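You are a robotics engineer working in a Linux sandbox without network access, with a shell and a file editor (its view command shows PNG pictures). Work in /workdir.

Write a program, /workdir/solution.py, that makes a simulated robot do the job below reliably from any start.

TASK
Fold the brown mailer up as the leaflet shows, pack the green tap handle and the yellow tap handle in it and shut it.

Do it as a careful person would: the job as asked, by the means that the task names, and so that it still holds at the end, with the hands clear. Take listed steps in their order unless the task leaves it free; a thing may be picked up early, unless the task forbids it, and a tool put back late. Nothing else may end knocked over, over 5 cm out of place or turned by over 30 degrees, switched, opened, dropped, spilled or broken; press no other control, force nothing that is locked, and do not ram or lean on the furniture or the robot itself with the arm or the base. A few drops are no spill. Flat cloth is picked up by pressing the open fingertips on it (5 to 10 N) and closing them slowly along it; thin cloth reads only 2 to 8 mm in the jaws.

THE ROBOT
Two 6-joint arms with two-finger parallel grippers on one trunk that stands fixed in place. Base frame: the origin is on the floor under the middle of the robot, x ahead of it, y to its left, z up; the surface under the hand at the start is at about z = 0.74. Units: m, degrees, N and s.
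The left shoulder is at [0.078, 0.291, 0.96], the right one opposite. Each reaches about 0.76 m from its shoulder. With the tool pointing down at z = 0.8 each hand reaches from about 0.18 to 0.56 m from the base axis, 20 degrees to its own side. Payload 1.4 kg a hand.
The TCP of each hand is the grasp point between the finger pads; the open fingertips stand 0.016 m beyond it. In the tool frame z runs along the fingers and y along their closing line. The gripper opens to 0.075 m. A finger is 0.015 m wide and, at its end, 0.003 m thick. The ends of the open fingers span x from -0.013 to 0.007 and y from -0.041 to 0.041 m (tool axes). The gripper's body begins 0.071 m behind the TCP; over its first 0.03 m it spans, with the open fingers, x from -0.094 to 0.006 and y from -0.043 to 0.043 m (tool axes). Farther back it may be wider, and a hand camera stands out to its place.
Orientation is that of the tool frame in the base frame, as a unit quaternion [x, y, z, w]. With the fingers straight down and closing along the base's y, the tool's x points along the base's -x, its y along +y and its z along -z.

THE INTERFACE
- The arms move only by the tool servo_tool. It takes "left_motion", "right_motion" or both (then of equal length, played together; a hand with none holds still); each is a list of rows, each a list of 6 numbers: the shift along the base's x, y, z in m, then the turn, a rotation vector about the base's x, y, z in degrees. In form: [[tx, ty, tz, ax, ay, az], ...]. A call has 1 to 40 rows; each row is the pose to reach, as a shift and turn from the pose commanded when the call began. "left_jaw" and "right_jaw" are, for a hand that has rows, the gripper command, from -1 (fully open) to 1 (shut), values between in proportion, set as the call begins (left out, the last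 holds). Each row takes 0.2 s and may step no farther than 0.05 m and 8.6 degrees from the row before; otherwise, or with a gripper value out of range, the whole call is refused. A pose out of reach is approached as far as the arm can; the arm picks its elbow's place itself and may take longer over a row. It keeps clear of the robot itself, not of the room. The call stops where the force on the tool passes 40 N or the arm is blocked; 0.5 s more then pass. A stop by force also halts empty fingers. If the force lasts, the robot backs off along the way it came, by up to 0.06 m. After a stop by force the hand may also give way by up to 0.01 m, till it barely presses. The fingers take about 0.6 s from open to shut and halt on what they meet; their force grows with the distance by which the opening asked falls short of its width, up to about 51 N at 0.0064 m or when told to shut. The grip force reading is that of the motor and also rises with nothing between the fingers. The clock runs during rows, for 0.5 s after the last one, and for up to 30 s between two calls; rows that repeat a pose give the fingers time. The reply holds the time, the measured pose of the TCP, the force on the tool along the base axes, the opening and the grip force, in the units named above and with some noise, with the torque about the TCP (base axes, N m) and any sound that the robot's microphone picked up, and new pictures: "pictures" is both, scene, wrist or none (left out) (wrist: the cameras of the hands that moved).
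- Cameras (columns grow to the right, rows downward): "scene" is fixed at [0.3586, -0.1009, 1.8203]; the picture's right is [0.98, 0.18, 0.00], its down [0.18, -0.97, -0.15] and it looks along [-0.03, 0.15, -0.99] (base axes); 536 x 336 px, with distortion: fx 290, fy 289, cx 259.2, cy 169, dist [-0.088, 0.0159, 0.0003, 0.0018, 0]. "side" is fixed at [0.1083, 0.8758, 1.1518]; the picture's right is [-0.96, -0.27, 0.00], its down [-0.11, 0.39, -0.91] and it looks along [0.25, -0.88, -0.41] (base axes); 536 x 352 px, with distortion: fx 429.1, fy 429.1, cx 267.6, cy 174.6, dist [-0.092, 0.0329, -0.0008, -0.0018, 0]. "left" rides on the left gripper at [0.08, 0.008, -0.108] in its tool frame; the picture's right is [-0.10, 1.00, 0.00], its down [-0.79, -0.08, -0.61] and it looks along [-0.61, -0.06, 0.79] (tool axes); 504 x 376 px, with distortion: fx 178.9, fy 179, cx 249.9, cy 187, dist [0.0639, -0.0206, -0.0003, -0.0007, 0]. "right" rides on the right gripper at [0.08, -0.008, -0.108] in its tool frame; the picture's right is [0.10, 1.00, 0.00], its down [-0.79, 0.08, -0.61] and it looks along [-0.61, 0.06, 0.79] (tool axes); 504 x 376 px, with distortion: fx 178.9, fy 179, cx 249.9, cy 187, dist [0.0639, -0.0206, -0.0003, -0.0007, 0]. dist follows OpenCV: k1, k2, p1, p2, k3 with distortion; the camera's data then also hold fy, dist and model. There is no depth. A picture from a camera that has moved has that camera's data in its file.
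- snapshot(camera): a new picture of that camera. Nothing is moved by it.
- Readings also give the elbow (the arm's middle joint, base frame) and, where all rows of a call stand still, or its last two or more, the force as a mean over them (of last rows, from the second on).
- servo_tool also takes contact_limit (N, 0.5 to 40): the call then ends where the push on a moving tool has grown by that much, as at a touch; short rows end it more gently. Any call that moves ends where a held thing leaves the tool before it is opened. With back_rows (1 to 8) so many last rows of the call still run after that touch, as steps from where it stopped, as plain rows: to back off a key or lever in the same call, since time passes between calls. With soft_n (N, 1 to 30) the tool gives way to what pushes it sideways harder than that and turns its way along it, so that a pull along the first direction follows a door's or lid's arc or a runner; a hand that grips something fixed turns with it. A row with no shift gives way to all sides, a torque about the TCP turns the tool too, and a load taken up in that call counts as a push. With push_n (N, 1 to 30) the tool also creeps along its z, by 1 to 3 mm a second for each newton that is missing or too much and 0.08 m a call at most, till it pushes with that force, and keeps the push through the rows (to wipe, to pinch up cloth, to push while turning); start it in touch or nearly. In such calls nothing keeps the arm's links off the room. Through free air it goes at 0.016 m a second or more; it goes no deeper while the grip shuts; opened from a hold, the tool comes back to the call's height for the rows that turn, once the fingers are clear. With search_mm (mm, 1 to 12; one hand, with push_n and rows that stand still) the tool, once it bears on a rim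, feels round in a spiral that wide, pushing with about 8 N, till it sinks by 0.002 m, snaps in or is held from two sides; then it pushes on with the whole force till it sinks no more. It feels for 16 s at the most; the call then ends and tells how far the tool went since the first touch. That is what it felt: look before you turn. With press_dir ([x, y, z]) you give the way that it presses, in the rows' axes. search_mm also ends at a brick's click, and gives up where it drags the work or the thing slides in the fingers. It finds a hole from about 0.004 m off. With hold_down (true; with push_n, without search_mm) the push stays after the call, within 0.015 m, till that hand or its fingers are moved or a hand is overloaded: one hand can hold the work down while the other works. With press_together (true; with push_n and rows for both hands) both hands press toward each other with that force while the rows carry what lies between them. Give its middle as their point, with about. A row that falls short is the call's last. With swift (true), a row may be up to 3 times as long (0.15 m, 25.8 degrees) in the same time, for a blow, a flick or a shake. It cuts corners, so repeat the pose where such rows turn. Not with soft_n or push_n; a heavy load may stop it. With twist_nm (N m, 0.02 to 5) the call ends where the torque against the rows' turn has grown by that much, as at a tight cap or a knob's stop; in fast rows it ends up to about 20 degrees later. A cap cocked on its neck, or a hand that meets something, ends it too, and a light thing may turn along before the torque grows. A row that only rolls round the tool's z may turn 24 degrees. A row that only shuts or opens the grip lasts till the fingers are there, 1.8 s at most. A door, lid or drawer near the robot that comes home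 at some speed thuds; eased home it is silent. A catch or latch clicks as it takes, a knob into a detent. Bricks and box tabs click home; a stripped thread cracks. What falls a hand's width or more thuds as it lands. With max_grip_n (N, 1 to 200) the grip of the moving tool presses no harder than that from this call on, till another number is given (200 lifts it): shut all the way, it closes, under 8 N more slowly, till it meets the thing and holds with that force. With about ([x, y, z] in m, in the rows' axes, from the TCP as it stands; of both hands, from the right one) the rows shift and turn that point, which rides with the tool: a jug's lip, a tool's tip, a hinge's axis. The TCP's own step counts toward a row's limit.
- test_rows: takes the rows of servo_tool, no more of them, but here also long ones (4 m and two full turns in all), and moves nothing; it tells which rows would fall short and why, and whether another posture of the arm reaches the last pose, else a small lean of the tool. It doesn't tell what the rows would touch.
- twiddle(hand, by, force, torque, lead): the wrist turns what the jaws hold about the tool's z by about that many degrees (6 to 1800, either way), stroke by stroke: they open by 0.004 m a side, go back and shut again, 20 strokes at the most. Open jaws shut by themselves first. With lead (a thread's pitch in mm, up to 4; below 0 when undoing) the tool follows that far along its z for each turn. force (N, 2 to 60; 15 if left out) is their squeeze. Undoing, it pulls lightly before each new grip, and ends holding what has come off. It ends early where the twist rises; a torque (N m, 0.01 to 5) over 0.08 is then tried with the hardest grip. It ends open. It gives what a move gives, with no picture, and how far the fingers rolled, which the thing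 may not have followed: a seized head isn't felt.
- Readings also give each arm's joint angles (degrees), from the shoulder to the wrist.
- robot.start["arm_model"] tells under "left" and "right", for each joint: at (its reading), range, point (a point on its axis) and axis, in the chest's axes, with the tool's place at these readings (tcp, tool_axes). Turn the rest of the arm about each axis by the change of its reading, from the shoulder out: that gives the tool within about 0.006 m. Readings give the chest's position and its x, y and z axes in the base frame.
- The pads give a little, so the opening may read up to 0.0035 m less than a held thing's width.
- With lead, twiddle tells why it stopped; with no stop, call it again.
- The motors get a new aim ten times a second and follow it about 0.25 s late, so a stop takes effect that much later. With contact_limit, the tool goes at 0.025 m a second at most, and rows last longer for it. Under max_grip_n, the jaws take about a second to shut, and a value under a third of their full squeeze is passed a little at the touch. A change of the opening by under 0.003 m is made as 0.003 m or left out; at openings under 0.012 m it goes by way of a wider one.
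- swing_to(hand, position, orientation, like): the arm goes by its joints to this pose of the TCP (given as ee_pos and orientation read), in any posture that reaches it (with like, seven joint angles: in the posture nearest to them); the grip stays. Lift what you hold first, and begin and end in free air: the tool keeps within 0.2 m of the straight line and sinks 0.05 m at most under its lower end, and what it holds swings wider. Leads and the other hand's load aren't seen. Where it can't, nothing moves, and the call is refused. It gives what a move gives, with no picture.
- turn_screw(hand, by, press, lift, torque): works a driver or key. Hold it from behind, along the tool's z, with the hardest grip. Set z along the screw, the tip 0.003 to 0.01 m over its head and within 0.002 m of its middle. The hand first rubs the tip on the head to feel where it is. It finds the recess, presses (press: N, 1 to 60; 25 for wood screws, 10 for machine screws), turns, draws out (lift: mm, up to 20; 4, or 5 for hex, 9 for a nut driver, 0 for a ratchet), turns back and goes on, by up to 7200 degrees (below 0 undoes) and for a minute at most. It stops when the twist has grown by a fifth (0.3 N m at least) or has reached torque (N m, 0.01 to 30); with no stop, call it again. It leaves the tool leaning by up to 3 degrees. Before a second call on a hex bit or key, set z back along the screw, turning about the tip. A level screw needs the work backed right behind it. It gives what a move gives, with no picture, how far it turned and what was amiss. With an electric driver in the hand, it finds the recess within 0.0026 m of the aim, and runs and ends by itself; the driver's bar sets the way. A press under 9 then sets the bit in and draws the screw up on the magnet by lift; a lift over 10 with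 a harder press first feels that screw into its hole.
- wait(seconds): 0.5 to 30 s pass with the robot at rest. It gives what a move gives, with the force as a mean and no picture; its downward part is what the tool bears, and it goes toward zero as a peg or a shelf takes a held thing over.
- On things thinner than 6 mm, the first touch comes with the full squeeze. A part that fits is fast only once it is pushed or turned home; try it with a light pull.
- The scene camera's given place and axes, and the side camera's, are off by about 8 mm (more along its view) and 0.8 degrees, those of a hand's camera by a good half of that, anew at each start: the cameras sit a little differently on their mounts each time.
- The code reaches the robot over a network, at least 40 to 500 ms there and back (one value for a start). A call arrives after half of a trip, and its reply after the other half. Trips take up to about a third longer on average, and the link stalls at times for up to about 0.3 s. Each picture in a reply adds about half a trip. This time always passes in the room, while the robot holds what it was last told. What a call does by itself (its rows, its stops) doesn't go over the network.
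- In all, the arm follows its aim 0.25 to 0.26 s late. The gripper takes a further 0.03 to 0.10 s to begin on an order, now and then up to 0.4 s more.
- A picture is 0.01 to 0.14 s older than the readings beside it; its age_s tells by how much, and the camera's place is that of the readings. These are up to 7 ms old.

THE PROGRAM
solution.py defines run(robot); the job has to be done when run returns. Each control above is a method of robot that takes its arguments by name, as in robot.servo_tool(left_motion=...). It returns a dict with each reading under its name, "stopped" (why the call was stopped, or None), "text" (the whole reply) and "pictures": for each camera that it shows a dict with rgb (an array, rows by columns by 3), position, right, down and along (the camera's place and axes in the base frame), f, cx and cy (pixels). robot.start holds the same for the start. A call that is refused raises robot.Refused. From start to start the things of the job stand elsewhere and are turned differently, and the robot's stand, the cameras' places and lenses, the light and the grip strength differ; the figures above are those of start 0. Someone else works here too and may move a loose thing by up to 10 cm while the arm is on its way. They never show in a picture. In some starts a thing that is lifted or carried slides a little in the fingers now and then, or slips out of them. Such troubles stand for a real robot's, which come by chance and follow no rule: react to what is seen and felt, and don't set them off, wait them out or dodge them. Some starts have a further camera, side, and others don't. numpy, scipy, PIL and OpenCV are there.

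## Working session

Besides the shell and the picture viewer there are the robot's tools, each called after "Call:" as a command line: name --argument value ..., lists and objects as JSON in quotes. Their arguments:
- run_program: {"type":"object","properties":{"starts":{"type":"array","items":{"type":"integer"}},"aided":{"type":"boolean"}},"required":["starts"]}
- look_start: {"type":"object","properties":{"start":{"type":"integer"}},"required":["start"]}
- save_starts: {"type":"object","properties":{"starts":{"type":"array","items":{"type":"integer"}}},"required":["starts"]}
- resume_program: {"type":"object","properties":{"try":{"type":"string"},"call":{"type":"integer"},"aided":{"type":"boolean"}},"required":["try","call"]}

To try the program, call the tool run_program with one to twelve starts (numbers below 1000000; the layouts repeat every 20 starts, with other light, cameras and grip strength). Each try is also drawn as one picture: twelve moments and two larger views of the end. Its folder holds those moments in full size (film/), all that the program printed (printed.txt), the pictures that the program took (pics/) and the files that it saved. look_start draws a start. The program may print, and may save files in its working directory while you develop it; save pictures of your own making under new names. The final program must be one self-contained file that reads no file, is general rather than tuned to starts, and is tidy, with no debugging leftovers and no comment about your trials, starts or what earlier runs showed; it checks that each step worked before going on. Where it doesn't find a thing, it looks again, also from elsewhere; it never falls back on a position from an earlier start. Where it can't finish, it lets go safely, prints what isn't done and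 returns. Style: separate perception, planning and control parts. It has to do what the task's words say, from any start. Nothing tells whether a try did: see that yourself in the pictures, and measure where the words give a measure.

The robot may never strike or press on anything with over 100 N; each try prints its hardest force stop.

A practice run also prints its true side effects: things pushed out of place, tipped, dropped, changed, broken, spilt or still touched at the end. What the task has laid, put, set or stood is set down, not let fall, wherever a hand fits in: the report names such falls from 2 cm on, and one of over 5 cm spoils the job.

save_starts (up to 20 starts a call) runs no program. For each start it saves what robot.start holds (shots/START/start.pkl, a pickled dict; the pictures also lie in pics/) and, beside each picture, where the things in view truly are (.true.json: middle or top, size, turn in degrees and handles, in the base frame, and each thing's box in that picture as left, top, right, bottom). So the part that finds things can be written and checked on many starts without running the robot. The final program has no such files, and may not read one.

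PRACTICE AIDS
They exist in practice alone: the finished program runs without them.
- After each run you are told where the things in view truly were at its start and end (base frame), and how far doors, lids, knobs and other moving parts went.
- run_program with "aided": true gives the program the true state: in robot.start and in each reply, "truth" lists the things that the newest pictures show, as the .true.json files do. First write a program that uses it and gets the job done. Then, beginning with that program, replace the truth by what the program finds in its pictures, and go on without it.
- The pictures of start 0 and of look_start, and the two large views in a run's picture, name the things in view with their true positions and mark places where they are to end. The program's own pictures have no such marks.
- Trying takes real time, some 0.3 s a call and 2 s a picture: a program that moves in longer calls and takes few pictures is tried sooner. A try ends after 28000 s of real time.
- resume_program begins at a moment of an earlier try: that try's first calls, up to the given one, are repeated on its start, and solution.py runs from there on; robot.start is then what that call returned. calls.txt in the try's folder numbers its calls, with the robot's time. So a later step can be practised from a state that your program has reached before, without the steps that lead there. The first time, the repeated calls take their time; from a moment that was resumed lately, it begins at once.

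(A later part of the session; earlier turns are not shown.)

Call:
run_program --starts '[700,701,702,703,704,705,706,707,708,709,710,711]' --aided false

```text
start 700: the program ran to its end; ended at 1521 s after 903 calls; force stops 0; side effects: none; picture: runs/124_start700/film.png
truly, at the start (base frame, m): brown mailer middle [0.266, 0.028, 0.741], turned -76.0 degrees; green tap handle middle [0.395, 0.402, 0.749], turned 145.0 degrees; brown mailer inside top [0.27, 0.029, 0.743], turned -76.0 degrees; yellow tap handle middle [0.473, -0.235, 0.749], turned -28.0 degrees; brown mailer left back ear middle [0.314, 0.166, 0.741], turned to 0.0 degrees (shut 90.0, open 0.0); brown mailer left outer wall middle [0.233, 0.157, 0.741], turned to -0.0 degrees (shut 90.0, open 0.0); brown mailer left wall top middle [0.225, 0.19, 0.741], turned to -0.0 degrees (shut 90.0, open 0.0); brown mailer left inner wall middle [0.216, 0.222, 0.741], turned to -0.0 degrees (shut 90.0, open 0.0); brown mailer left lid wing middle [0.395, 0.179, 0.741], turned to 0.0 degrees (shut 90.0, open 0.0); brown mailer left front ear middle [0.158, 0.126, 0.741], turned to -0.0 degrees (shut 90.0, open 0.0); brown mailer back wall middle [0.346, 0.048, 0.741], turned to -0.0 degrees (shut 90.0, open 0.0); brown mailer lid middle [0.424, 0.068, 0.741], turned to -0.0 degrees (shut 90.0, open 0.0); brown mailer front wall middle [0.187, 0.007, 0.741], turned to 0.0 degrees (shut 90.0, open 0.0); brown mailer tuck flap middle [0.498, 0.088, 0.741], turned to -0.0 degrees (shut 90.0, open 0.0); brown mailer right back ear middle [0.375, -0.071, 0.741], turned to 0.0 degrees (shut 90.0, open 0.0); brown mailer right lid wing middle [0.452, -0.042, 0.741], turned to 0.0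 degrees (shut 90.0, open 0.0)
truly, at the end (base frame, m): brown mailer middle [0.368, -0.008, 0.741], turned -90.0 degrees; green tap handle middle [0.394, -0.012, 0.752], turned 86.0 degrees; brown mailer inside top [0.372, -0.008, 0.743], turned -90.0 degrees; yellow tap handle middle [0.346, -0.01, 0.752], turned 89.0 degrees
truly, parts that move: brown mailer left back ear turns from 90 (shut) to 0 (open) degrees: 0 at the start, -24.6 to 171.5 on the way, 89.5 at the end; brown mailer left outer wall turns from 90 (shut) to 0 (open) degrees: -0 at the start, -0 to 90.4 on the way, 89.5 at the end; brown mailer left wall top turns from 90 (shut) to 0 (open) degrees: -0 at the start, -0.2 to 98.2 on the way, 89.5 at the end; brown mailer left inner wall turns from 90 (shut) to 0 (open) degrees: -0 at the start, -0.4 to 110.9 on the way, 89.8 at the end; brown mailer left lid wing turns from 90 (shut) to 0 (open) degrees: 0 at the start, 0 to 172 on the way, 94 at the end; brown mailer left front ear turns from 90 (shut) to 0 (open) degrees: -0 at the start, -17.3 to 171.8 on the way, 89.4 at the end; brown mailer back wall turns from 90 (shut) to 0 (open) degrees: -0 at the start, -0 to 145.4 on the way, 91.2 at the end; brown mailer lid turns from 90 (shut) to 0 (open) degrees: -0 at the start, -72.2 to 91.4 on the way, 91.3 at the end
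The mailer is folded, packed and shut.

start 701: the program ran to its end; ended at 1960 s after 980 calls; force stops 0; side effects: none; picture: runs/124_start701/film.png
truly, at the start (base frame, m): brown mailer middle [0.283, -0.032, 0.741], turned -88.0 degrees; green tap handle middle [0.378, 0.335, 0.749], turned -87.0 degrees; brown mailer inside top [0.287, -0.032, 0.743], turned -88.0 degrees; yellow tap handle middle [0.343, -0.287, 0.749], turned -179.0 degrees; brown mailer right outer wall middle [0.287, -0.166, 0.741], turned to -0.0 degrees (shut 90.0, open 0.0); brown mailer right back ear middle [0.367, -0.152, 0.741], turned to 0.0 degrees (shut 90.0, open 0.0); brown mailer right wall top middle [0.288, -0.199, 0.741], turned to -0.0 degrees (shut 90.0, open 0.0); brown mailer back wall middle [0.365, -0.029, 0.741], turned to -0.0 degrees (shut 90.0, open 0.0); brown mailer right front ear middle [0.206, -0.156, 0.741], turned to -0.0 degrees (shut 90.0, open 0.0); brown mailer right inner wall middle [0.289, -0.232, 0.741], turned to -0.0 degrees (shut 90.0, open 0.0); brown mailer front wall middle [0.202, -0.034, 0.741], turned to 0.0 degrees (shut 90.0, open 0.0); brown mailer left outer wall middle [0.279, 0.102, 0.741], turned to -0.0 degrees (shut 90.0, open 0.0); brown mailer right lid wing middle [0.449, -0.141, 0.741], turned to 0.0 degrees (shut 90.0, open 0.0); brown mailer left front ear middle [0.199, 0.089, 0.741], turned to -0.0 degrees (shut 90.0, open 0.0); brown mailer left wall top middle [0.279, 0.136, 0.741], turned to -0.0 degrees (shut 90.0, open 0.0); brown mailer lid middle [0.446, -0.027, 0.741], turned to -0.0 degrees (shut 90.0, open 0.0)
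truly, at the end (base frame, m): brown mailer middle [0.357, 0.007, 0.741], turned -88.0 degrees; green tap handle middle [0.383, 0.012, 0.752], turned -86.0 degrees; brown mailer inside top [0.361, 0.007, 0.743], turned -88.0 degrees; yellow tap handle middle [0.334, 0.007, 0.752], turned -86.0 degrees
truly, parts that move: brown mailer right outer wall turns from 90 (shut) to 0 (open) degrees: -0 at the start, -0 to 90.4 on the way, 89.5 at the end; brown mailer right back ear turns from 90 (shut) to 0 (open) degrees: 0 at the start, -21.8 to 163.6 on the way, 89.5 at the end; brown mailer right wall top turns from 90 (shut) to 0 (open) degrees: -0 at the start, -0.1 to 100.1 on the way, 90.8 at the end; brown mailer back wall turns from 90 (shut) to 0 (open) degrees: -0 at the start, -0 to 144.4 on the way, 91.2 at the end; brown mailer right front ear turns from 90 (shut) to 0 (open) degrees: -0 at the start, -1.6 to 167.1 on the way, 89.4 at the end; brown mailer right inner wall turns from 90 (shut) to 0 (open) degrees: -0 at the start, -0.1 to 109.7 on the way, 88.5 at the end; brown mailer front wall turns from 90 (shut) to 0 (open) degrees: 0 at the start, 0 to 135.3 on the way, 89.2 at the end; brown mailer left outer wall turns from 90 (shut) to 0 (open) degrees: -0 at the start, -0 to 90.4 on the way, 89.5 at the end
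Try 1 to roll the right wall in: the crease of the right top stands at -5 degrees.
The mailer is folded, packed and shut.

start 702: the program ran to its end; ended at 1659 s after 949 calls; force stops 0; side effects: none; picture: runs/124_start702/film.png
truly, at the start (base frame, m): brown mailer middle [0.292, 0.077, 0.741], turned -116.0 degrees; green tap handle middle [0.539, 0.387, 0.749], turned -50.0 degrees; brown mailer inside top [0.295, 0.075, 0.743], turned -116.0 degrees; yellow tap handle middle [0.473, -0.218, 0.749], turned -41.0 degrees; brown mailer left inner wall middle [0.378, 0.258, 0.741], turned to -0.0 degrees (shut 90.0, open 0.0); brown mailer left front ear middle [0.272, 0.222, 0.741], turned to -0.0 degrees (shut 90.0, open 0.0); brown mailer left wall top middle [0.364, 0.228, 0.741], turned to -0.0 degrees (shut 90.0, open 0.0); brown mailer right lid wing middle [0.389, -0.096, 0.741], turned to 0.0 degrees (shut 90.0, open 0.0); brown mailer left outer wall middle [0.35, 0.198, 0.741], turned to -0.0 degrees (shut 90.0, open 0.0)
truly, at the end (base frame, m): brown mailer middle [0.356, -0.001, 0.741], turned -89.0 degrees; green tap handle middle [0.384, -0.002, 0.752], turned -92.0 degrees; brown mailer inside top [0.36, -0.001, 0.743], turned -89.0 degrees; yellow tap handle middle [0.335, -0.002, 0.752], turned 89.0 degrees
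truly, parts that move: brown mailer left inner wall turns from 90 (shut) to 0 (open) degrees: -0 at the start, -0.6 to 110.5 on the way, 88.1 at the end; brown mailer left front ear turns from 90 (shut) to 0 (open) degrees: -0 at the start, -6.4 to 172 on the way, 89.4 at the end; brown mailer left wall top turns from 90 (shut) to 0 (open) degrees: -0 at the start, -0.1 to 99.5 on the way, 91.2 at the end; brown mailer right lid wing turns from 90 (shut) to 0 (open) degrees: 0 at the start, 0 to 172 on the way, 94.7 at the end; brown mailer left outer wall turns from 90 (shut) to 0 (open) degrees: -0 at the start, -0 to 90.4 on the way, 89.5 at the end; brown mailer left back ear turns from 90 (shut) to 0 (open) degrees: 0 at the start, -27.9 to 165.4 on the way, 89.5 at the end; brown mailer front wall turns from 90 (shut) to 0 (open) degrees: 0 at the start, 0 to 138.1 on the way, 89.2 at the end; brown mailer left lid wing turns from 90 (shut) to 0 (open) degrees: 0 at the start, 0 to 172 on the way, 94.4 at the end
The mailer is folded, packed and shut.

start 703: the program ran to its end; ended at 1708 s after 884 calls; force stops 0; side effects: none; picture: runs/124_start703/film.png
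truly, at the start (base frame, m): brown mailer middle [0.368, 0.042, 0.741], turned -90.0 degrees; green tap handle middle [0.475, 0.423, 0.749], turned -91.0 degrees; brown mailer inside top [0.372, 0.042, 0.743], turned -90.0 degrees; yellow tap handle middle [0.566, -0.192, 0.749], turned -173.0 degrees; brown mailer left wall top middle [0.368, 0.21, 0.741], turned to -0.0 degrees (shut 90.0, open 0.0); brown mailer left outer wall middle [0.368, 0.176, 0.741], turned to -0.0 degrees (shut 90.0, open 0.0); brown mailer left inner wall middle [0.368, 0.243, 0.741], turned to -0.0 degrees (shut 90.0, open 0.0); brown mailer left front ear middle [0.287, 0.165, 0.741], turned to -0.0 degrees (shut 90.0, open 0.0); brown mailer left back ear middle [0.449, 0.165, 0.741], turned to 0.0 degrees (shut 90.0, open 0.0); brown mailer front wall middle [0.286, 0.042, 0.741], turned to 0.0 degrees (shut 90.0, open 0.0); brown mailer back wall middle [0.45, 0.042, 0.741], turned to -0.0 degrees (shut 90.0, open 0.0); brown mailer left lid wing middle [0.53, 0.157, 0.741], turned to 0.0 degrees (shut 90.0, open 0.0); brown mailer lid middle [0.531, 0.043, 0.741], turned to -0.0 degrees (shut 90.0, open 0.0); brown mailer right front ear middle [0.288, -0.08, 0.741], turned to -0.0 degrees (shut 90.0, open 0.0); brown mailer right outer wall middle [0.368, -0.092, 0.741], turned to -0.0 degrees (shut 90.0, open 0.0); brown mailer right back ear middle [0.449, -0.08, 0.741], turned to 0.0 degrees (shut 90.0, open 0.0)
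truly, at the end (base frame, m): brown mailer middle [0.361, -0.001, 0.741], turned -87.0 degrees; green tap handle middle [0.385, 0.004, 0.752], turned -85.0 degrees; brown mailer inside top [0.365, -0.001, 0.743], turned -87.0 degrees; yellow tap handle middle [0.339, -0.004, 0.752], turned -87.0 degrees
truly, parts that move: brown mailer left wall top turns from 90 (shut) to 0 (open) degrees: -0 at the start, -0.1 to 99.8 on the way, 90.3 at the end; brown mailer left outer wall turns from 90 (shut) to 0 (open) degrees: -0 at the start, -0 to 90.4 on the way, 89.5 at the end; brown mailer left inner wall turns from 90 (shut) to 0 (open) degrees: -0 at the start, -0.6 to 111.5 on the way, 89.1 at the end; brown mailer left front ear turns from 90 (shut) to 0 (open) degrees: -0 at the start, -17 to 168.9 on the way, 89.4 at the end; brown mailer left back ear turns from 90 (shut) to 0 (open) degrees: 0 at the start, -27.6 to 163 on the way, 89.5 at the end; brown mailer front wall turns from 90 (shut) to 0 (open) degrees: 0 at the start, 0 to 142.8 on the way, 89.2 at the end; brown mailer back wall turns from 90 (shut) to 0 (open) degrees: -0 at the start, -0 to 146.7 on the way, 91.2 at the end; brown mailer left lid wing turns from 90 (shut) to 0 (open) degrees: 0 at the start, 0 to 172 on the way, 95 at the end
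The mailer is folded, packed and shut.

start 704: the program ran to its end; ended at 1848 s after 937 calls; force stops 0; side effects: none; picture: runs/124_start704/film.png
truly, at the start (base frame, m): brown mailer middle [0.332, 0.04, 0.741], turned -73.0 degrees; green tap handle middle [0.463, 0.34, 0.749], turned 37.0 degrees; brown mailer inside top [0.336, 0.041, 0.743], turned -73.0 degrees; yellow tap handle middle [0.452, -0.186, 0.749], turned 13.0 degrees; brown mailer left back ear middle [0.373, 0.181, 0.741], turned to 0.0 degrees (shut 90.0, open 0.0); brown mailer left outer wall middle [0.292, 0.168, 0.741], turned to -0.0 degrees (shut 90.0, open 0.0); brown mailer left wall top middle [0.283, 0.201, 0.741], turned to -0.0 degrees (shut 90.0, open 0.0); brown mailer left inner wall middle [0.273, 0.232, 0.741], turned to -0.0 degrees (shut 90.0, open 0.0); brown mailer left lid wing middle [0.454, 0.197, 0.741], turned to 0.0 degrees (shut 90.0, open 0.0); brown mailer back wall middle [0.41, 0.064, 0.741], turned to -0.0 degrees (shut 90.0, open 0.0); brown mailer left front ear middle [0.219, 0.134, 0.741], turned to -0.0 degrees (shut 90.0, open 0.0); brown mailer lid middle [0.487, 0.088, 0.741], turned to -0.0 degrees (shut 90.0, open 0.0); brown mailer front wall middle [0.254, 0.016, 0.741], turned to 0.0 degrees (shut 90.0, open 0.0); brown mailer tuck flap middle [0.56, 0.11, 0.741], turned to -0.0 degrees (shut 90.0, open 0.0); brown mailer right back ear middle [0.445, -0.053, 0.741], turned to 0.0 degrees (shut 90.0, open 0.0); brown mailer right lid wing middle [0.521, -0.022, 0.741], turned to 0.0 degrees (shut 90.0, open 0.0)
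truly, at the end (base frame, m): brown mailer middle [0.352, 0.003, 0.741], turned -88.0 degrees; green tap handle middle [0.378, 0.007, 0.752], turned -89.0 degrees; brown mailer inside top [0.356, 0.004, 0.743], turned -88.0 degrees; yellow tap handle middle [0.328, 0.001, 0.752], turned 92.0 degrees
truly, parts that move: brown mailer left back ear turns from 90 (shut) to 0 (open) degrees: 0 at the start, -25.8 to 169.2 on the way, 89.5 at the end; brown mailer left outer wall turns from 90 (shut) to 0 (open) degrees: -0 at the start, -0 to 90.4 on the way, 89.5 at the end; brown mailer left wall top turns from 90 (shut) to 0 (open) degrees: -0 at the start, -0.1 to 100 on the way, 90.7 at the end; brown mailer left inner wall turns from 90 (shut) to 0 (open) degrees: -0 at the start, -0.6 to 110 on the way, 88.6 at the end; brown mailer left lid wing turns from 90 (shut) to 0 (open) degrees: 0 at the start, 0 to 172 on the way, 95.6 at the end; brown mailer back wall turns from 90 (shut) to 0 (open) degrees: -0 at the start, -0 to 145.9 on the way, 91.2 at the end; brown mailer left front ear turns from 90 (shut) to 0 (open) degrees: -0 at the start, -10.4 to 172 on the way, 89.4 at the end; brown mailer lid turns from 90 (shut) to 0 (open) degrees: -0 at the start, -71.5 to 91.4 on the way, 91.4 at the end
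Try 1 to lay the handles aside: the green handle has slipped out of the fingers.
The mailer is folded, packed and shut.

start 705: the program ran to its end; ended at 1593 s after 925 calls; force stops 0; side effects: none; picture: runs/124_start705/film.png
truly, at the start (base frame, m): brown mailer middle [0.272, 0.016, 0.741], turned -91.0 degrees; green tap handle middle [0.482, 0.293, 0.749], turned -106.0 degrees; brown mailer inside top [0.276, 0.016, 0.743], turned -91.0 degrees; yellow tap handle middle [0.277, -0.461, 0.749], turned -99.0 degrees; brown mailer right inner wall middle [0.269, -0.185, 0.741], turned to -0.0 degrees (shut 90.0, open 0.0); brown mailer right wall top middle [0.27, -0.152, 0.741], turned to -0.0 degrees (shut 90.0, open 0.0); brown mailer right back ear middle [0.351, -0.108, 0.741], turned to 0.0 degrees (shut 90.0, open 0.0); brown mailer right outer wall middle [0.27, -0.118, 0.741], turned to -0.0 degrees (shut 90.0, open 0.0); brown mailer right lid wing middle [0.433, -0.101, 0.741], turned to 0.0 degrees (shut 90.0, open 0.0); brown mailer right front ear middle [0.19, -0.106, 0.741], turned to -0.0 degrees (shut 90.0, open 0.0); brown mailer back wall middle [0.354, 0.015, 0.741], turned to -0.0 degrees (shut 90.0, open 0.0); brown mailer lid middle [0.434, 0.014, 0.741], turned to -0.0 degrees (shut 90.0, open 0.0); brown mailer left inner wall middle [0.275, 0.216, 0.741], turned to -0.0 degrees (shut 90.0, open 0.0); brown mailer front wall middle [0.19, 0.017, 0.741], turned to 0.0 degrees (shut 90.0, open 0.0); brown mailer tuck flap middle [0.511, 0.013, 0.741], turned to -0.0 degrees (shut 90.0, open 0.0); brown mailer left wall top middle [0.274, 0.183, 0.741], turned to -0.0 degrees (shut 90.0, open 0.0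)
truly, at the end (base frame, m): brown mailer middle [0.368, 0.001, 0.741], turned -89.0 degrees; green tap handle middle [0.392, -0.004, 0.752], turned -90.0 degrees; brown mailer inside top [0.372, 0.001, 0.743], turned -89.0 degrees; yellow tap handle middle [0.345, 0.002, 0.752], turned 91.0 degrees
truly, parts that move: brown mailer right inner wall turns from 90 (shut) to 0 (open) degrees: -0 at the start, -0.1 to 110.3 on the way, 88.8 at the end; brown mailer right wall top turns from 90 (shut) to 0 (open) degrees: -0 at the start, -0.1 to 100 on the way, 90.5 at the end; brown mailer right back ear turns from 90 (shut) to 0 (open) degrees: 0 at the start, -24.5 to 167.5 on the way, 89.5 at the end; brown mailer right outer wall turns from 90 (shut) to 0 (open) degrees: -0 at the start, -0 to 90.4 on the way, 89.5 at the end; brown mailer right lid wing turns from 90 (shut) to 0 (open) degrees: 0 at the start, -0.1 to 172 on the way, 94 at the end; brown mailer right front ear turns from 90 (shut) to 0 (open) degrees: -0 at the start, -6.1 to 167.9 on the way, 89.4 at the end; brown mailer back wall turns from 90 (shut) to 0 (open) degrees: -0 at the start, -0 to 145.4 on the way, 91.2 at the end; brown mailer lid turns from 90 (shut) to 0 (open) degrees: -0 at the start, -71.9 to 91.4 on the way, 91.4 at the end
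The mailer is folded, packed and shut.

start 706: the program ran to its end; ended at 1868 s after 998 calls; force stops 0; side effects: none; picture: runs/124_start706/film.png
truly, at the start (base frame, m): brown mailer middle [0.267, -0.107, 0.741], turned -93.0 degrees; green tap handle middle [0.508, 0.257, 0.749], turned 135.0 degrees; brown mailer inside top [0.271, -0.107, 0.743], turned -93.0 degrees; yellow tap handle middle [0.408, -0.404, 0.749], turned -19.0 degrees; brown mailer right back ear middle [0.341, -0.234, 0.741], turned to 0.0 degrees (shut 90.0, open 0.0); brown mailer right outer wall middle [0.26, -0.241, 0.741], turned to -0.0 degrees (shut 90.0, open 0.0); brown mailer right wall top middle [0.258, -0.275, 0.741], turned to -0.0 degrees (shut 90.0, open 0.0); brown mailer right inner wall middle [0.256, -0.307, 0.741], turned to -0.0 degrees (shut 90.0, open 0.0); brown mailer right lid wing middle [0.423, -0.23, 0.741], turned to 0.0 degrees (shut 90.0, open 0.0); brown mailer right front ear middle [0.18, -0.225, 0.741], turned to -0.0 degrees (shut 90.0, open 0.0); brown mailer back wall middle [0.35, -0.112, 0.741], turned to -0.0 degrees (shut 90.0, open 0.0); brown mailer lid middle [0.43, -0.116, 0.741], turned to -0.0 degrees (shut 90.0, open 0.0); brown mailer front wall middle [0.186, -0.102, 0.741], turned to 0.0 degrees (shut 90.0, open 0.0); brown mailer tuck flap middle [0.506, -0.12, 0.741], turned to -0.0 degrees (shut 90.0, open 0.0); brown mailer left back ear middle [0.355, 0.011, 0.741], turned to 0.0 degrees (shut 90.0, open 0.0); brown mailer left lid wing middle [0.436, -0.002, 0.741], turned to 0.0 degrees (shut 90.0, open 0.0)
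truly, at the end (base frame, m): brown mailer middle [0.365, -0.009, 0.741], turned -91.0 degrees; green tap handle middle [0.392, -0.014, 0.752], turned 87.0 degrees; brown mailer inside top [0.369, -0.009, 0.743], turned -91.0 degrees; yellow tap handle middle [0.342, -0.009, 0.752], turned 87.0 degrees
truly, parts that move: brown mailer right back ear turns from 90 (shut) to 0 (open) degrees: 0 at the start, -27.9 to 164.2 on the way, 89.5 at the end; brown mailer right outer wall turns from 90 (shut) to 0 (open) degrees: -0 at the start, -0 to 90.4 on the way, 89.5 at the end; brown mailer right wall top turns from 90 (shut) to 0 (open) degrees: -0 at the start, -0.1 to 99.8 on the way, 90.6 at the end; brown mailer right inner wall turns from 90 (shut) to 0 (open) degrees: -0 at the start, -0.6 to 109.8 on the way, 88.7 at the end; brown mailer right lid wing turns from 90 (shut) to 0 (open) degrees: 0 at the start, 0 to 172 on the way, 95.7 at the end; brown mailer right front ear turns from 90 (shut) to 0 (open) degrees: -0 at the start, -7.5 to 168.9 on the way, 89.4 at the end; brown mailer back wall turns from 90 (shut) to 0 (open) degrees: -0 at the start, -0 to 146.8 on the way, 91.2 at the end; brown mailer lid turns from 90 (shut) to 0 (open) degrees: -0 at the start, -73.2 to 91.4 on the way, 91.4 at the end
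The mailer is folded, packed and shut.

start 707: the program ran to its end; ended at 1808 s after 935 calls; force stops 0; side effects: none; picture: runs/124_start707/film.png
truly, at the start (base frame, m): brown mailer middle [0.278, 0.008, 0.741], turned -64.0 degrees; green tap handle middle [0.486, 0.277, 0.749], turned -171.0 degrees; brown mailer inside top [0.282, 0.01, 0.743], turned -64.0 degrees; yellow tap handle middle [0.276, -0.399, 0.749], turned 7.0 degrees; brown mailer right outer wall middle [0.336, -0.113, 0.741], turned to -0.0 degrees (shut 90.0, open 0.0); brown mailer right front ear middle [0.259, -0.137, 0.741], turned to -0.0 degrees (shut 90.0, open 0.0); brown mailer right wall top middle [0.351, -0.143, 0.741], turned to -0.0 degrees (shut 90.0, open 0.0); brown mailer right inner wall middle [0.365, -0.173, 0.741], turned to -0.0 degrees (shut 90.0, open 0.0); brown mailer right back ear middle [0.404, -0.068, 0.741], turned to 0.0 degrees (shut 90.0, open 0.0); brown mailer front wall middle [0.205, -0.027, 0.741], turned to 0.0 degrees (shut 90.0, open 0.0); brown mailer back wall middle [0.352, 0.044, 0.741], turned to -0.0 degrees (shut 90.0, open 0.0); brown mailer right lid wing middle [0.474, -0.025, 0.741], turned to 0.0 degrees (shut 90.0, open 0.0); brown mailer left inner wall middle [0.191, 0.189, 0.741], turned to -0.0 degrees (shut 90.0, open 0.0); brown mailer lid middle [0.425, 0.078, 0.741], turned to -0.0 degrees (shut 90.0, open 0.0); brown mailer left lid wing middle [0.375, 0.181, 0.741], turned to 0.0 degrees (shut 90.0, open 0.0); brown mailer left front ear middle [0.153, 0.083, 0.741], turned to -0.0 degrees (shut 90.0, open 0.0)
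truly, at the end (base frame, m): brown mailer middle [0.361, 0.0, 0.741], turned -88.0 degrees; green tap handle middle [0.378, -0.001, 0.752], turned 91.0 degrees; brown mailer inside top [0.365, 0.0, 0.743], turned -88.0 degrees; yellow tap handle middle [0.334, 0.001, 0.752], turned 90.0 degrees
truly, parts that move: brown mailer right outer wall turns from 90 (shut) to 0 (open) degrees: -0 at the start, -0 to 90.4 on the way, 89.5 at the end; brown mailer right front ear turns from 90 (shut) to 0 (open) degrees: -0 at the start, -11.1 to 166.9 on the way, 89.4 at the end; brown mailer right wall top turns from 90 (shut) to 0 (open) degrees: -0 at the start, -0.1 to 99.9 on the way, 91.5 at the end; brown mailer right inner wall turns from 90 (shut) to 0 (open) degrees: -0 at the start, -0.1 to 110.4 on the way, 87.9 at the end; brown mailer right back ear turns from 90 (shut) to 0 (open) degrees: 0 at the start, -25.9 to 162.8 on the way, 89.5 at the end; brown mailer front wall turns from 90 (shut) to 0 (open) degrees: 0 at the start, 0 to 140.3 on the way, 89.2 at the end; brown mailer back wall turns from 90 (shut) to 0 (open) degrees: -0 at the start, -0.1 to 145.9 on the way, 91.2 at the end; brown mailer right lid wing turns from 90 (shut) to 0 (open) degrees: 0 at the start, 0 to 172 on the way, 96 at the end
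The mailer is folded, packed and shut.

start 708: the program ran to its end; ended at 1722 s after 949 calls; force stops 0; side effects: none; picture: runs/124_start708/film.png
truly, at the start (base frame, m): brown mailer middle [0.266, -0.018, 0.741], turned -105.0 degrees; green tap handle middle [0.432, 0.332, 0.749], turned -152.0 degrees; brown mailer inside top [0.27, -0.019, 0.743], turned -105.0 degrees; yellow tap handle middle [0.372, -0.281, 0.749], turned -135.0 degrees; brown mailer right lid wing middle [0.394, -0.17, 0.741], turned to 0.0 degrees (shut 90.0, open 0.0); brown mailer right back ear middle [0.313, -0.157, 0.741], turned to 0.0 degrees (shut 90.0, open 0.0); brown mailer lid middle [0.423, -0.059, 0.741], turned to -0.0 degrees (shut 90.0, open 0.0); brown mailer back wall middle [0.345, -0.039, 0.741], turned to -0.0 degrees (shut 90.0, open 0.0); brown mailer left wall top middle [0.308, 0.144, 0.741], turned to -0.0 degrees (shut 90.0, open 0.0); brown mailer right outer wall middle [0.232, -0.148, 0.741], turned to -0.0 degrees (shut 90.0, open 0.0); brown mailer left outer wall middle [0.299, 0.111, 0.741], turned to -0.0 degrees (shut 90.0, open 0.0); brown mailer left inner wall middle [0.316, 0.176, 0.741], turned to -0.0 degrees (shut 90.0, open 0.0); brown mailer right wall top middle [0.223, -0.181, 0.741], turned to -0.0 degrees (shut 90.0, open 0.0); brown mailer left back ear middle [0.374, 0.08, 0.741], turned to 0.0 degrees (shut 90.0, open 0.0); brown mailer right inner wall middle [0.215, -0.213, 0.741], turned to -0.0 degrees (shut 90.0, open 0.0); brown mailer tuck flap middle [0.497, -0.078, 0.741], turned to -0.0 degrees (shut 90.0, open 0.0)
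truly, at the end (base frame, m): brown mailer middle [0.369, 0.001, 0.741], turned -90.0 degrees; green tap handle middle [0.398, 0.002, 0.752], turned 92.0 degrees; brown mailer inside top [0.373, 0.001, 0.743], turned -90.0 degrees; yellow tap handle middle [0.352, 0.0, 0.752], turned -90.0 degrees
truly, parts that move: brown mailer right lid wing turns from 90 (shut) to 0 (open) degrees: 0 at the start, 0 to 172 on the way, 94.7 at the end; brown mailer right back ear turns from 90 (shut) to 0 (open) degrees: 0 at the start, -26.2 to 166.1 on the way, 89.5 at the end; brown mailer lid turns from 90 (shut) to 0 (open) degrees: -0 at the start, -70.3 to 91.4 on the way, 91.3 at the end; brown mailer back wall turns from 90 (shut) to 0 (open) degrees: -0 at the start, -0 to 146 on the way, 91.2 at the end; brown mailer left wall top turns from 90 (shut) to 0 (open) degrees: -0 at the start, -0.1 to 99.8 on the way, 90.5 at the end; brown mailer right outer wall turns from 90 (shut) to 0 (open) degrees: -0 at the start, -0 to 90.4 on the way, 89.6 at the end; brown mailer left outer wall turns from 90 (shut) to 0 (open) degrees: -0 at the start, -0 to 90.4 on the way, 89.5 at the end; brown mailer left inner wall turns from 90 (shut) to 0 (open) degrees: -0 at the start, -0.7 to 110.9 on the way, 88.8 at the end
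The mailer is folded, packed and shut.

start 709: the program ran to its end; ended at 1617 s after 960 calls; force stops 0; side effects: none; picture: runs/124_start709/film.png
truly, at the start (base frame, m): brown mailer middle [0.4, -0.143, 0.741], turned -84.0 degrees; green tap handle middle [0.442, 0.267, 0.749], turned 107.0 degrees; brown mailer inside top [0.404, -0.143, 0.743], turned -84.0 degrees; yellow tap handle middle [0.455, -0.455, 0.749], turned 28.0 degrees; brown mailer right inner wall middle [0.422, -0.343, 0.741], turned to -0.0 degrees (shut 90.0, open 0.0); brown mailer right wall top middle [0.418, -0.31, 0.741], turned to -0.0 degrees (shut 90.0, open 0.0); brown mailer right front ear middle [0.333, -0.273, 0.741], turned to -0.0 degrees (shut 90.0, open 0.0); brown mailer right outer wall middle [0.414, -0.276, 0.741], turned to -0.0 degrees (shut 90.0, open 0.0); brown mailer left inner wall middle [0.379, 0.057, 0.741], turned to -0.0 degrees (shut 90.0, open 0.0)
truly, at the end (base frame, m): brown mailer middle [0.366, -0.003, 0.741], turned -90.0 degrees; green tap handle middle [0.39, -0.005, 0.752], turned -90.0 degrees; brown mailer inside top [0.37, -0.003, 0.743], turned -90.0 degrees; yellow tap handle middle [0.342, -0.002, 0.752], turned 89.0 degrees
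truly, parts that move: brown mailer right inner wall turns from 90 (shut) to 0 (open) degrees: -0 at the start, -0 to 110.6 on the way, 89.2 at the end; brown mailer right wall top turns from 90 (shut) to 0 (open) degrees: -0 at the start, -0.1 to 99.5 on the way, 90.1 at the end; brown mailer right front ear turns from 90 (shut) to 0 (open) degrees: -0 at the start, -3.1 to 167.9 on the way, 89.4 at the end; brown mailer right outer wall turns from 90 (shut) to 0 (open) degrees: -0 at the start, -0 to 90.4 on the way, 89.5 at the end; brown mailer left inner wall turns from 90 (shut) to 0 (open) degrees: -0 at the start, -0.8 to 112 on the way, 90 at the end; brown mailer right back ear turns from 90 (shut) to 0 (open) degrees: 0 at the start, -27.1 to 162.4 on the way, 89.4 at the end; brown mailer front wall turns from 90 (shut) to 0 (open) degrees: 0 at the start, 0 to 136.2 on the way, 89.2 at the end; brown mailer left wall top turns from 90 (shut) to 0 (open) degrees: -0 at the start, -0.1 to 99.8 on the way, 89.3 at the end
The mailer is folded, packed and shut.

start 710: the program ran to its end; ended at 2151 s after 1167 calls; force stops 0; side effects: none; picture: runs/124_start710/film.png
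truly, at the start (base frame, m): brown mailer middle [0.512, -0.14, 0.741], turned 118.0 degrees; green tap handle middle [0.699, 0.298, 0.749], turned -130.0 degrees; brown mailer inside top [0.508, -0.142, 0.743], turned 118.0 degrees; yellow tap handle middle [0.397, -0.43, 0.749], turned -70.0 degrees; brown mailer tuck flap middle [0.3, -0.251, 0.741], turned to -0.0 degrees (shut 90.0, open 0.0); brown mailer lid middle [0.368, -0.215, 0.741], turned to -0.0 degrees (shut 90.0, open 0.0); brown mailer right lid wing middle [0.315, -0.114, 0.741], turned to 0.0 degrees (shut 90.0, open 0.0); brown mailer left lid wing middle [0.421, -0.316, 0.741], turned to 0.0 degrees (shut 90.0, open 0.0); brown mailer back wall middle [0.439, -0.178, 0.741], turned to -0.0 degrees (shut 90.0, open 0.0); brown mailer right back ear middle [0.384, -0.069, 0.741], turned to 0.0 degrees (shut 90.0, open 0.0); brown mailer left back ear middle [0.497, -0.286, 0.741], turned to 0.0 degrees (shut 90.0, open 0.0); brown mailer right outer wall middle [0.45, -0.021, 0.741], turned to -0.0 degrees (shut 90.0, open 0.0); brown mailer left outer wall middle [0.574, -0.259, 0.741], turned to -0.0 degrees (shut 90.0, open 0.0); brown mailer right wall top middle [0.434, 0.009, 0.741], turned to -0.0 degrees (shut 90.0, open 0.0); brown mailer left wall top middle [0.59, -0.289, 0.741], turned to -0.0 degrees (shut 90.0, open 0.0); brown mailer right inner wall middle [0.419, 0.038, 0.741], turned to -0.0 degrees (shut 90.0, open 0.0)
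truly, at the end (base frame, m): brown mailer middle [0.368, -0.01, 0.741], turned -91.0 degrees; green tap handle middle [0.395, -0.009, 0.752], turned 88.0 degrees; brown mailer inside top [0.372, -0.01, 0.743], turned -91.0 degrees; yellow tap handle middle [0.345, -0.012, 0.752], turned 88.0 degrees
truly, parts that move: brown mailer tuck flap turns from 90 (shut) to 0 (open) degrees: -0 at the start, -6.1 to 116.2 on the way, 88.2 at the end; brown mailer lid turns from 90 (shut) to 0 (open) degrees: -0 at the start, -75.9 to 91.4 on the way, 91.4 at the end; brown mailer right lid wing turns from 90 (shut) to 0 (open) degrees: 0 at the start, 0 to 172 on the way, 94.9 at the end; brown mailer left lid wing turns from 90 (shut) to 0 (open) degrees: 0 at the start, 0 to 172 on the way, 94.4 at the end; brown mailer back wall turns from 90 (shut) to 0 (open) degrees: -0 at the start, -0 to 149.4 on the way, 91.2 at the end; brown mailer right back ear turns from 90 (shut) to 0 (open) degrees: 0 at the start, -37.7 to 163.4 on the way, 89.5 at the end; brown mailer left back ear turns from 90 (shut) to 0 (open) degrees: 0 at the start, -37.7 to 165.1 on the way, 89.5 at the end; brown mailer right outer wall turns from 90 (shut) to 0 (open) degrees: -0 at the start, -0 to 90.4 on the way, 89.5 at the end
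The mailer is folded, packed and shut.

start 711: the program ran to its end; ended at 1772 s after 945 calls; force stops 0; side effects: none; picture: runs/124_start711/film.png
truly, at the start (base frame, m): brown mailer middle [0.333, -0.03, 0.741], turned -84.0 degrees; green tap handle middle [0.492, 0.27, 0.749], turned -9.0 degrees; brown mailer inside top [0.337, -0.03, 0.743], turned -84.0 degrees; yellow tap handle middle [0.394, -0.401, 0.749], turned -142.0 degrees; brown mailer right front ear middle [0.266, -0.16, 0.741], turned to -0.0 degrees (shut 90.0, open 0.0); brown mailer right outer wall middle [0.347, -0.163, 0.741], turned to -0.0 degrees (shut 90.0, open 0.0); brown mailer right wall top middle [0.351, -0.197, 0.741], turned to -0.0 degrees (shut 90.0, open 0.0); brown mailer right inner wall middle [0.354, -0.23, 0.741], turned to -0.0 degrees (shut 90.0, open 0.0); brown mailer front wall middle [0.252, -0.039, 0.741], turned to 0.0 degrees (shut 90.0, open 0.0); brown mailer right back ear middle [0.426, -0.144, 0.741], turned to 0.0 degrees (shut 90.0, open 0.0); brown mailer back wall middle [0.415, -0.022, 0.741], turned to -0.0 degrees (shut 90.0, open 0.0); brown mailer right lid wing middle [0.507, -0.127, 0.741], turned to 0.0 degrees (shut 90.0, open 0.0); brown mailer left inner wall middle [0.313, 0.17, 0.741], turned to -0.0 degrees (shut 90.0, open 0.0); brown mailer left front ear middle [0.241, 0.083, 0.741], turned to -0.0 degrees (shut 90.0, open 0.0); brown mailer lid middle [0.495, -0.013, 0.741], turned to -0.0 degrees (shut 90.0, open 0.0); brown mailer left outer wall middle [0.319, 0.103, 0.741], turned to -0.0 degrees (shut 90.0, open 0.0)
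truly, at the end (base frame, m): brown mailer middle [0.351, -0.011, 0.741], turned -90.0 degrees; green tap handle middle [0.379, -0.013, 0.752], turned -88.0 degrees; brown mailer inside top [0.355, -0.011, 0.743], turned -90.0 degrees; yellow tap handle middle [0.331, -0.013, 0.752], turned -88.0 degrees
truly, parts that move: brown mailer right front ear turns from 90 (shut) to 0 (open) degrees: -0 at the start, -11.8 to 164.6 on the way, 89.4 at the end; brown mailer right outer wall turns from 90 (shut) to 0 (open) degrees: -0 at the start, -0 to 90.4 on the way, 89.5 at the end; brown mailer right wall top turns from 90 (shut) to 0 (open) degrees: -0 at the start, -0.1 to 99.8 on the way, 91.1 at the end; brown mailer right inner wall turns from 90 (shut) to 0 (open) degrees: -0 at the start, -0.1 to 110.4 on the way, 88.3 at the end; brown mailer front wall turns from 90 (shut) to 0 (open) degrees: 0 at the start, 0 to 140.7 on the way, 89.2 at the end; brown mailer right back ear turns from 90 (shut) to 0 (open) degrees: 0 at the start, -25.2 to 164.3 on the way, 89.5 at the end; brown mailer back wall turns from 90 (shut) to 0 (open) degrees: -0 at the start, -0 to 145.7 on the way, 91.2 at the end; brown mailer right lid wing turns from 90 (shut) to 0 (open) degrees: 0 at the start, 0 to 172 on the way, 95.2 at the end
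Try 1 to roll the right wall in: the crease of the right top stands at -5 degrees.
The mailer is folded, packed and shut.
```

```bash
cd /workdir; cp solution.py dev/pure_124.py
```

```text
(no output)
```

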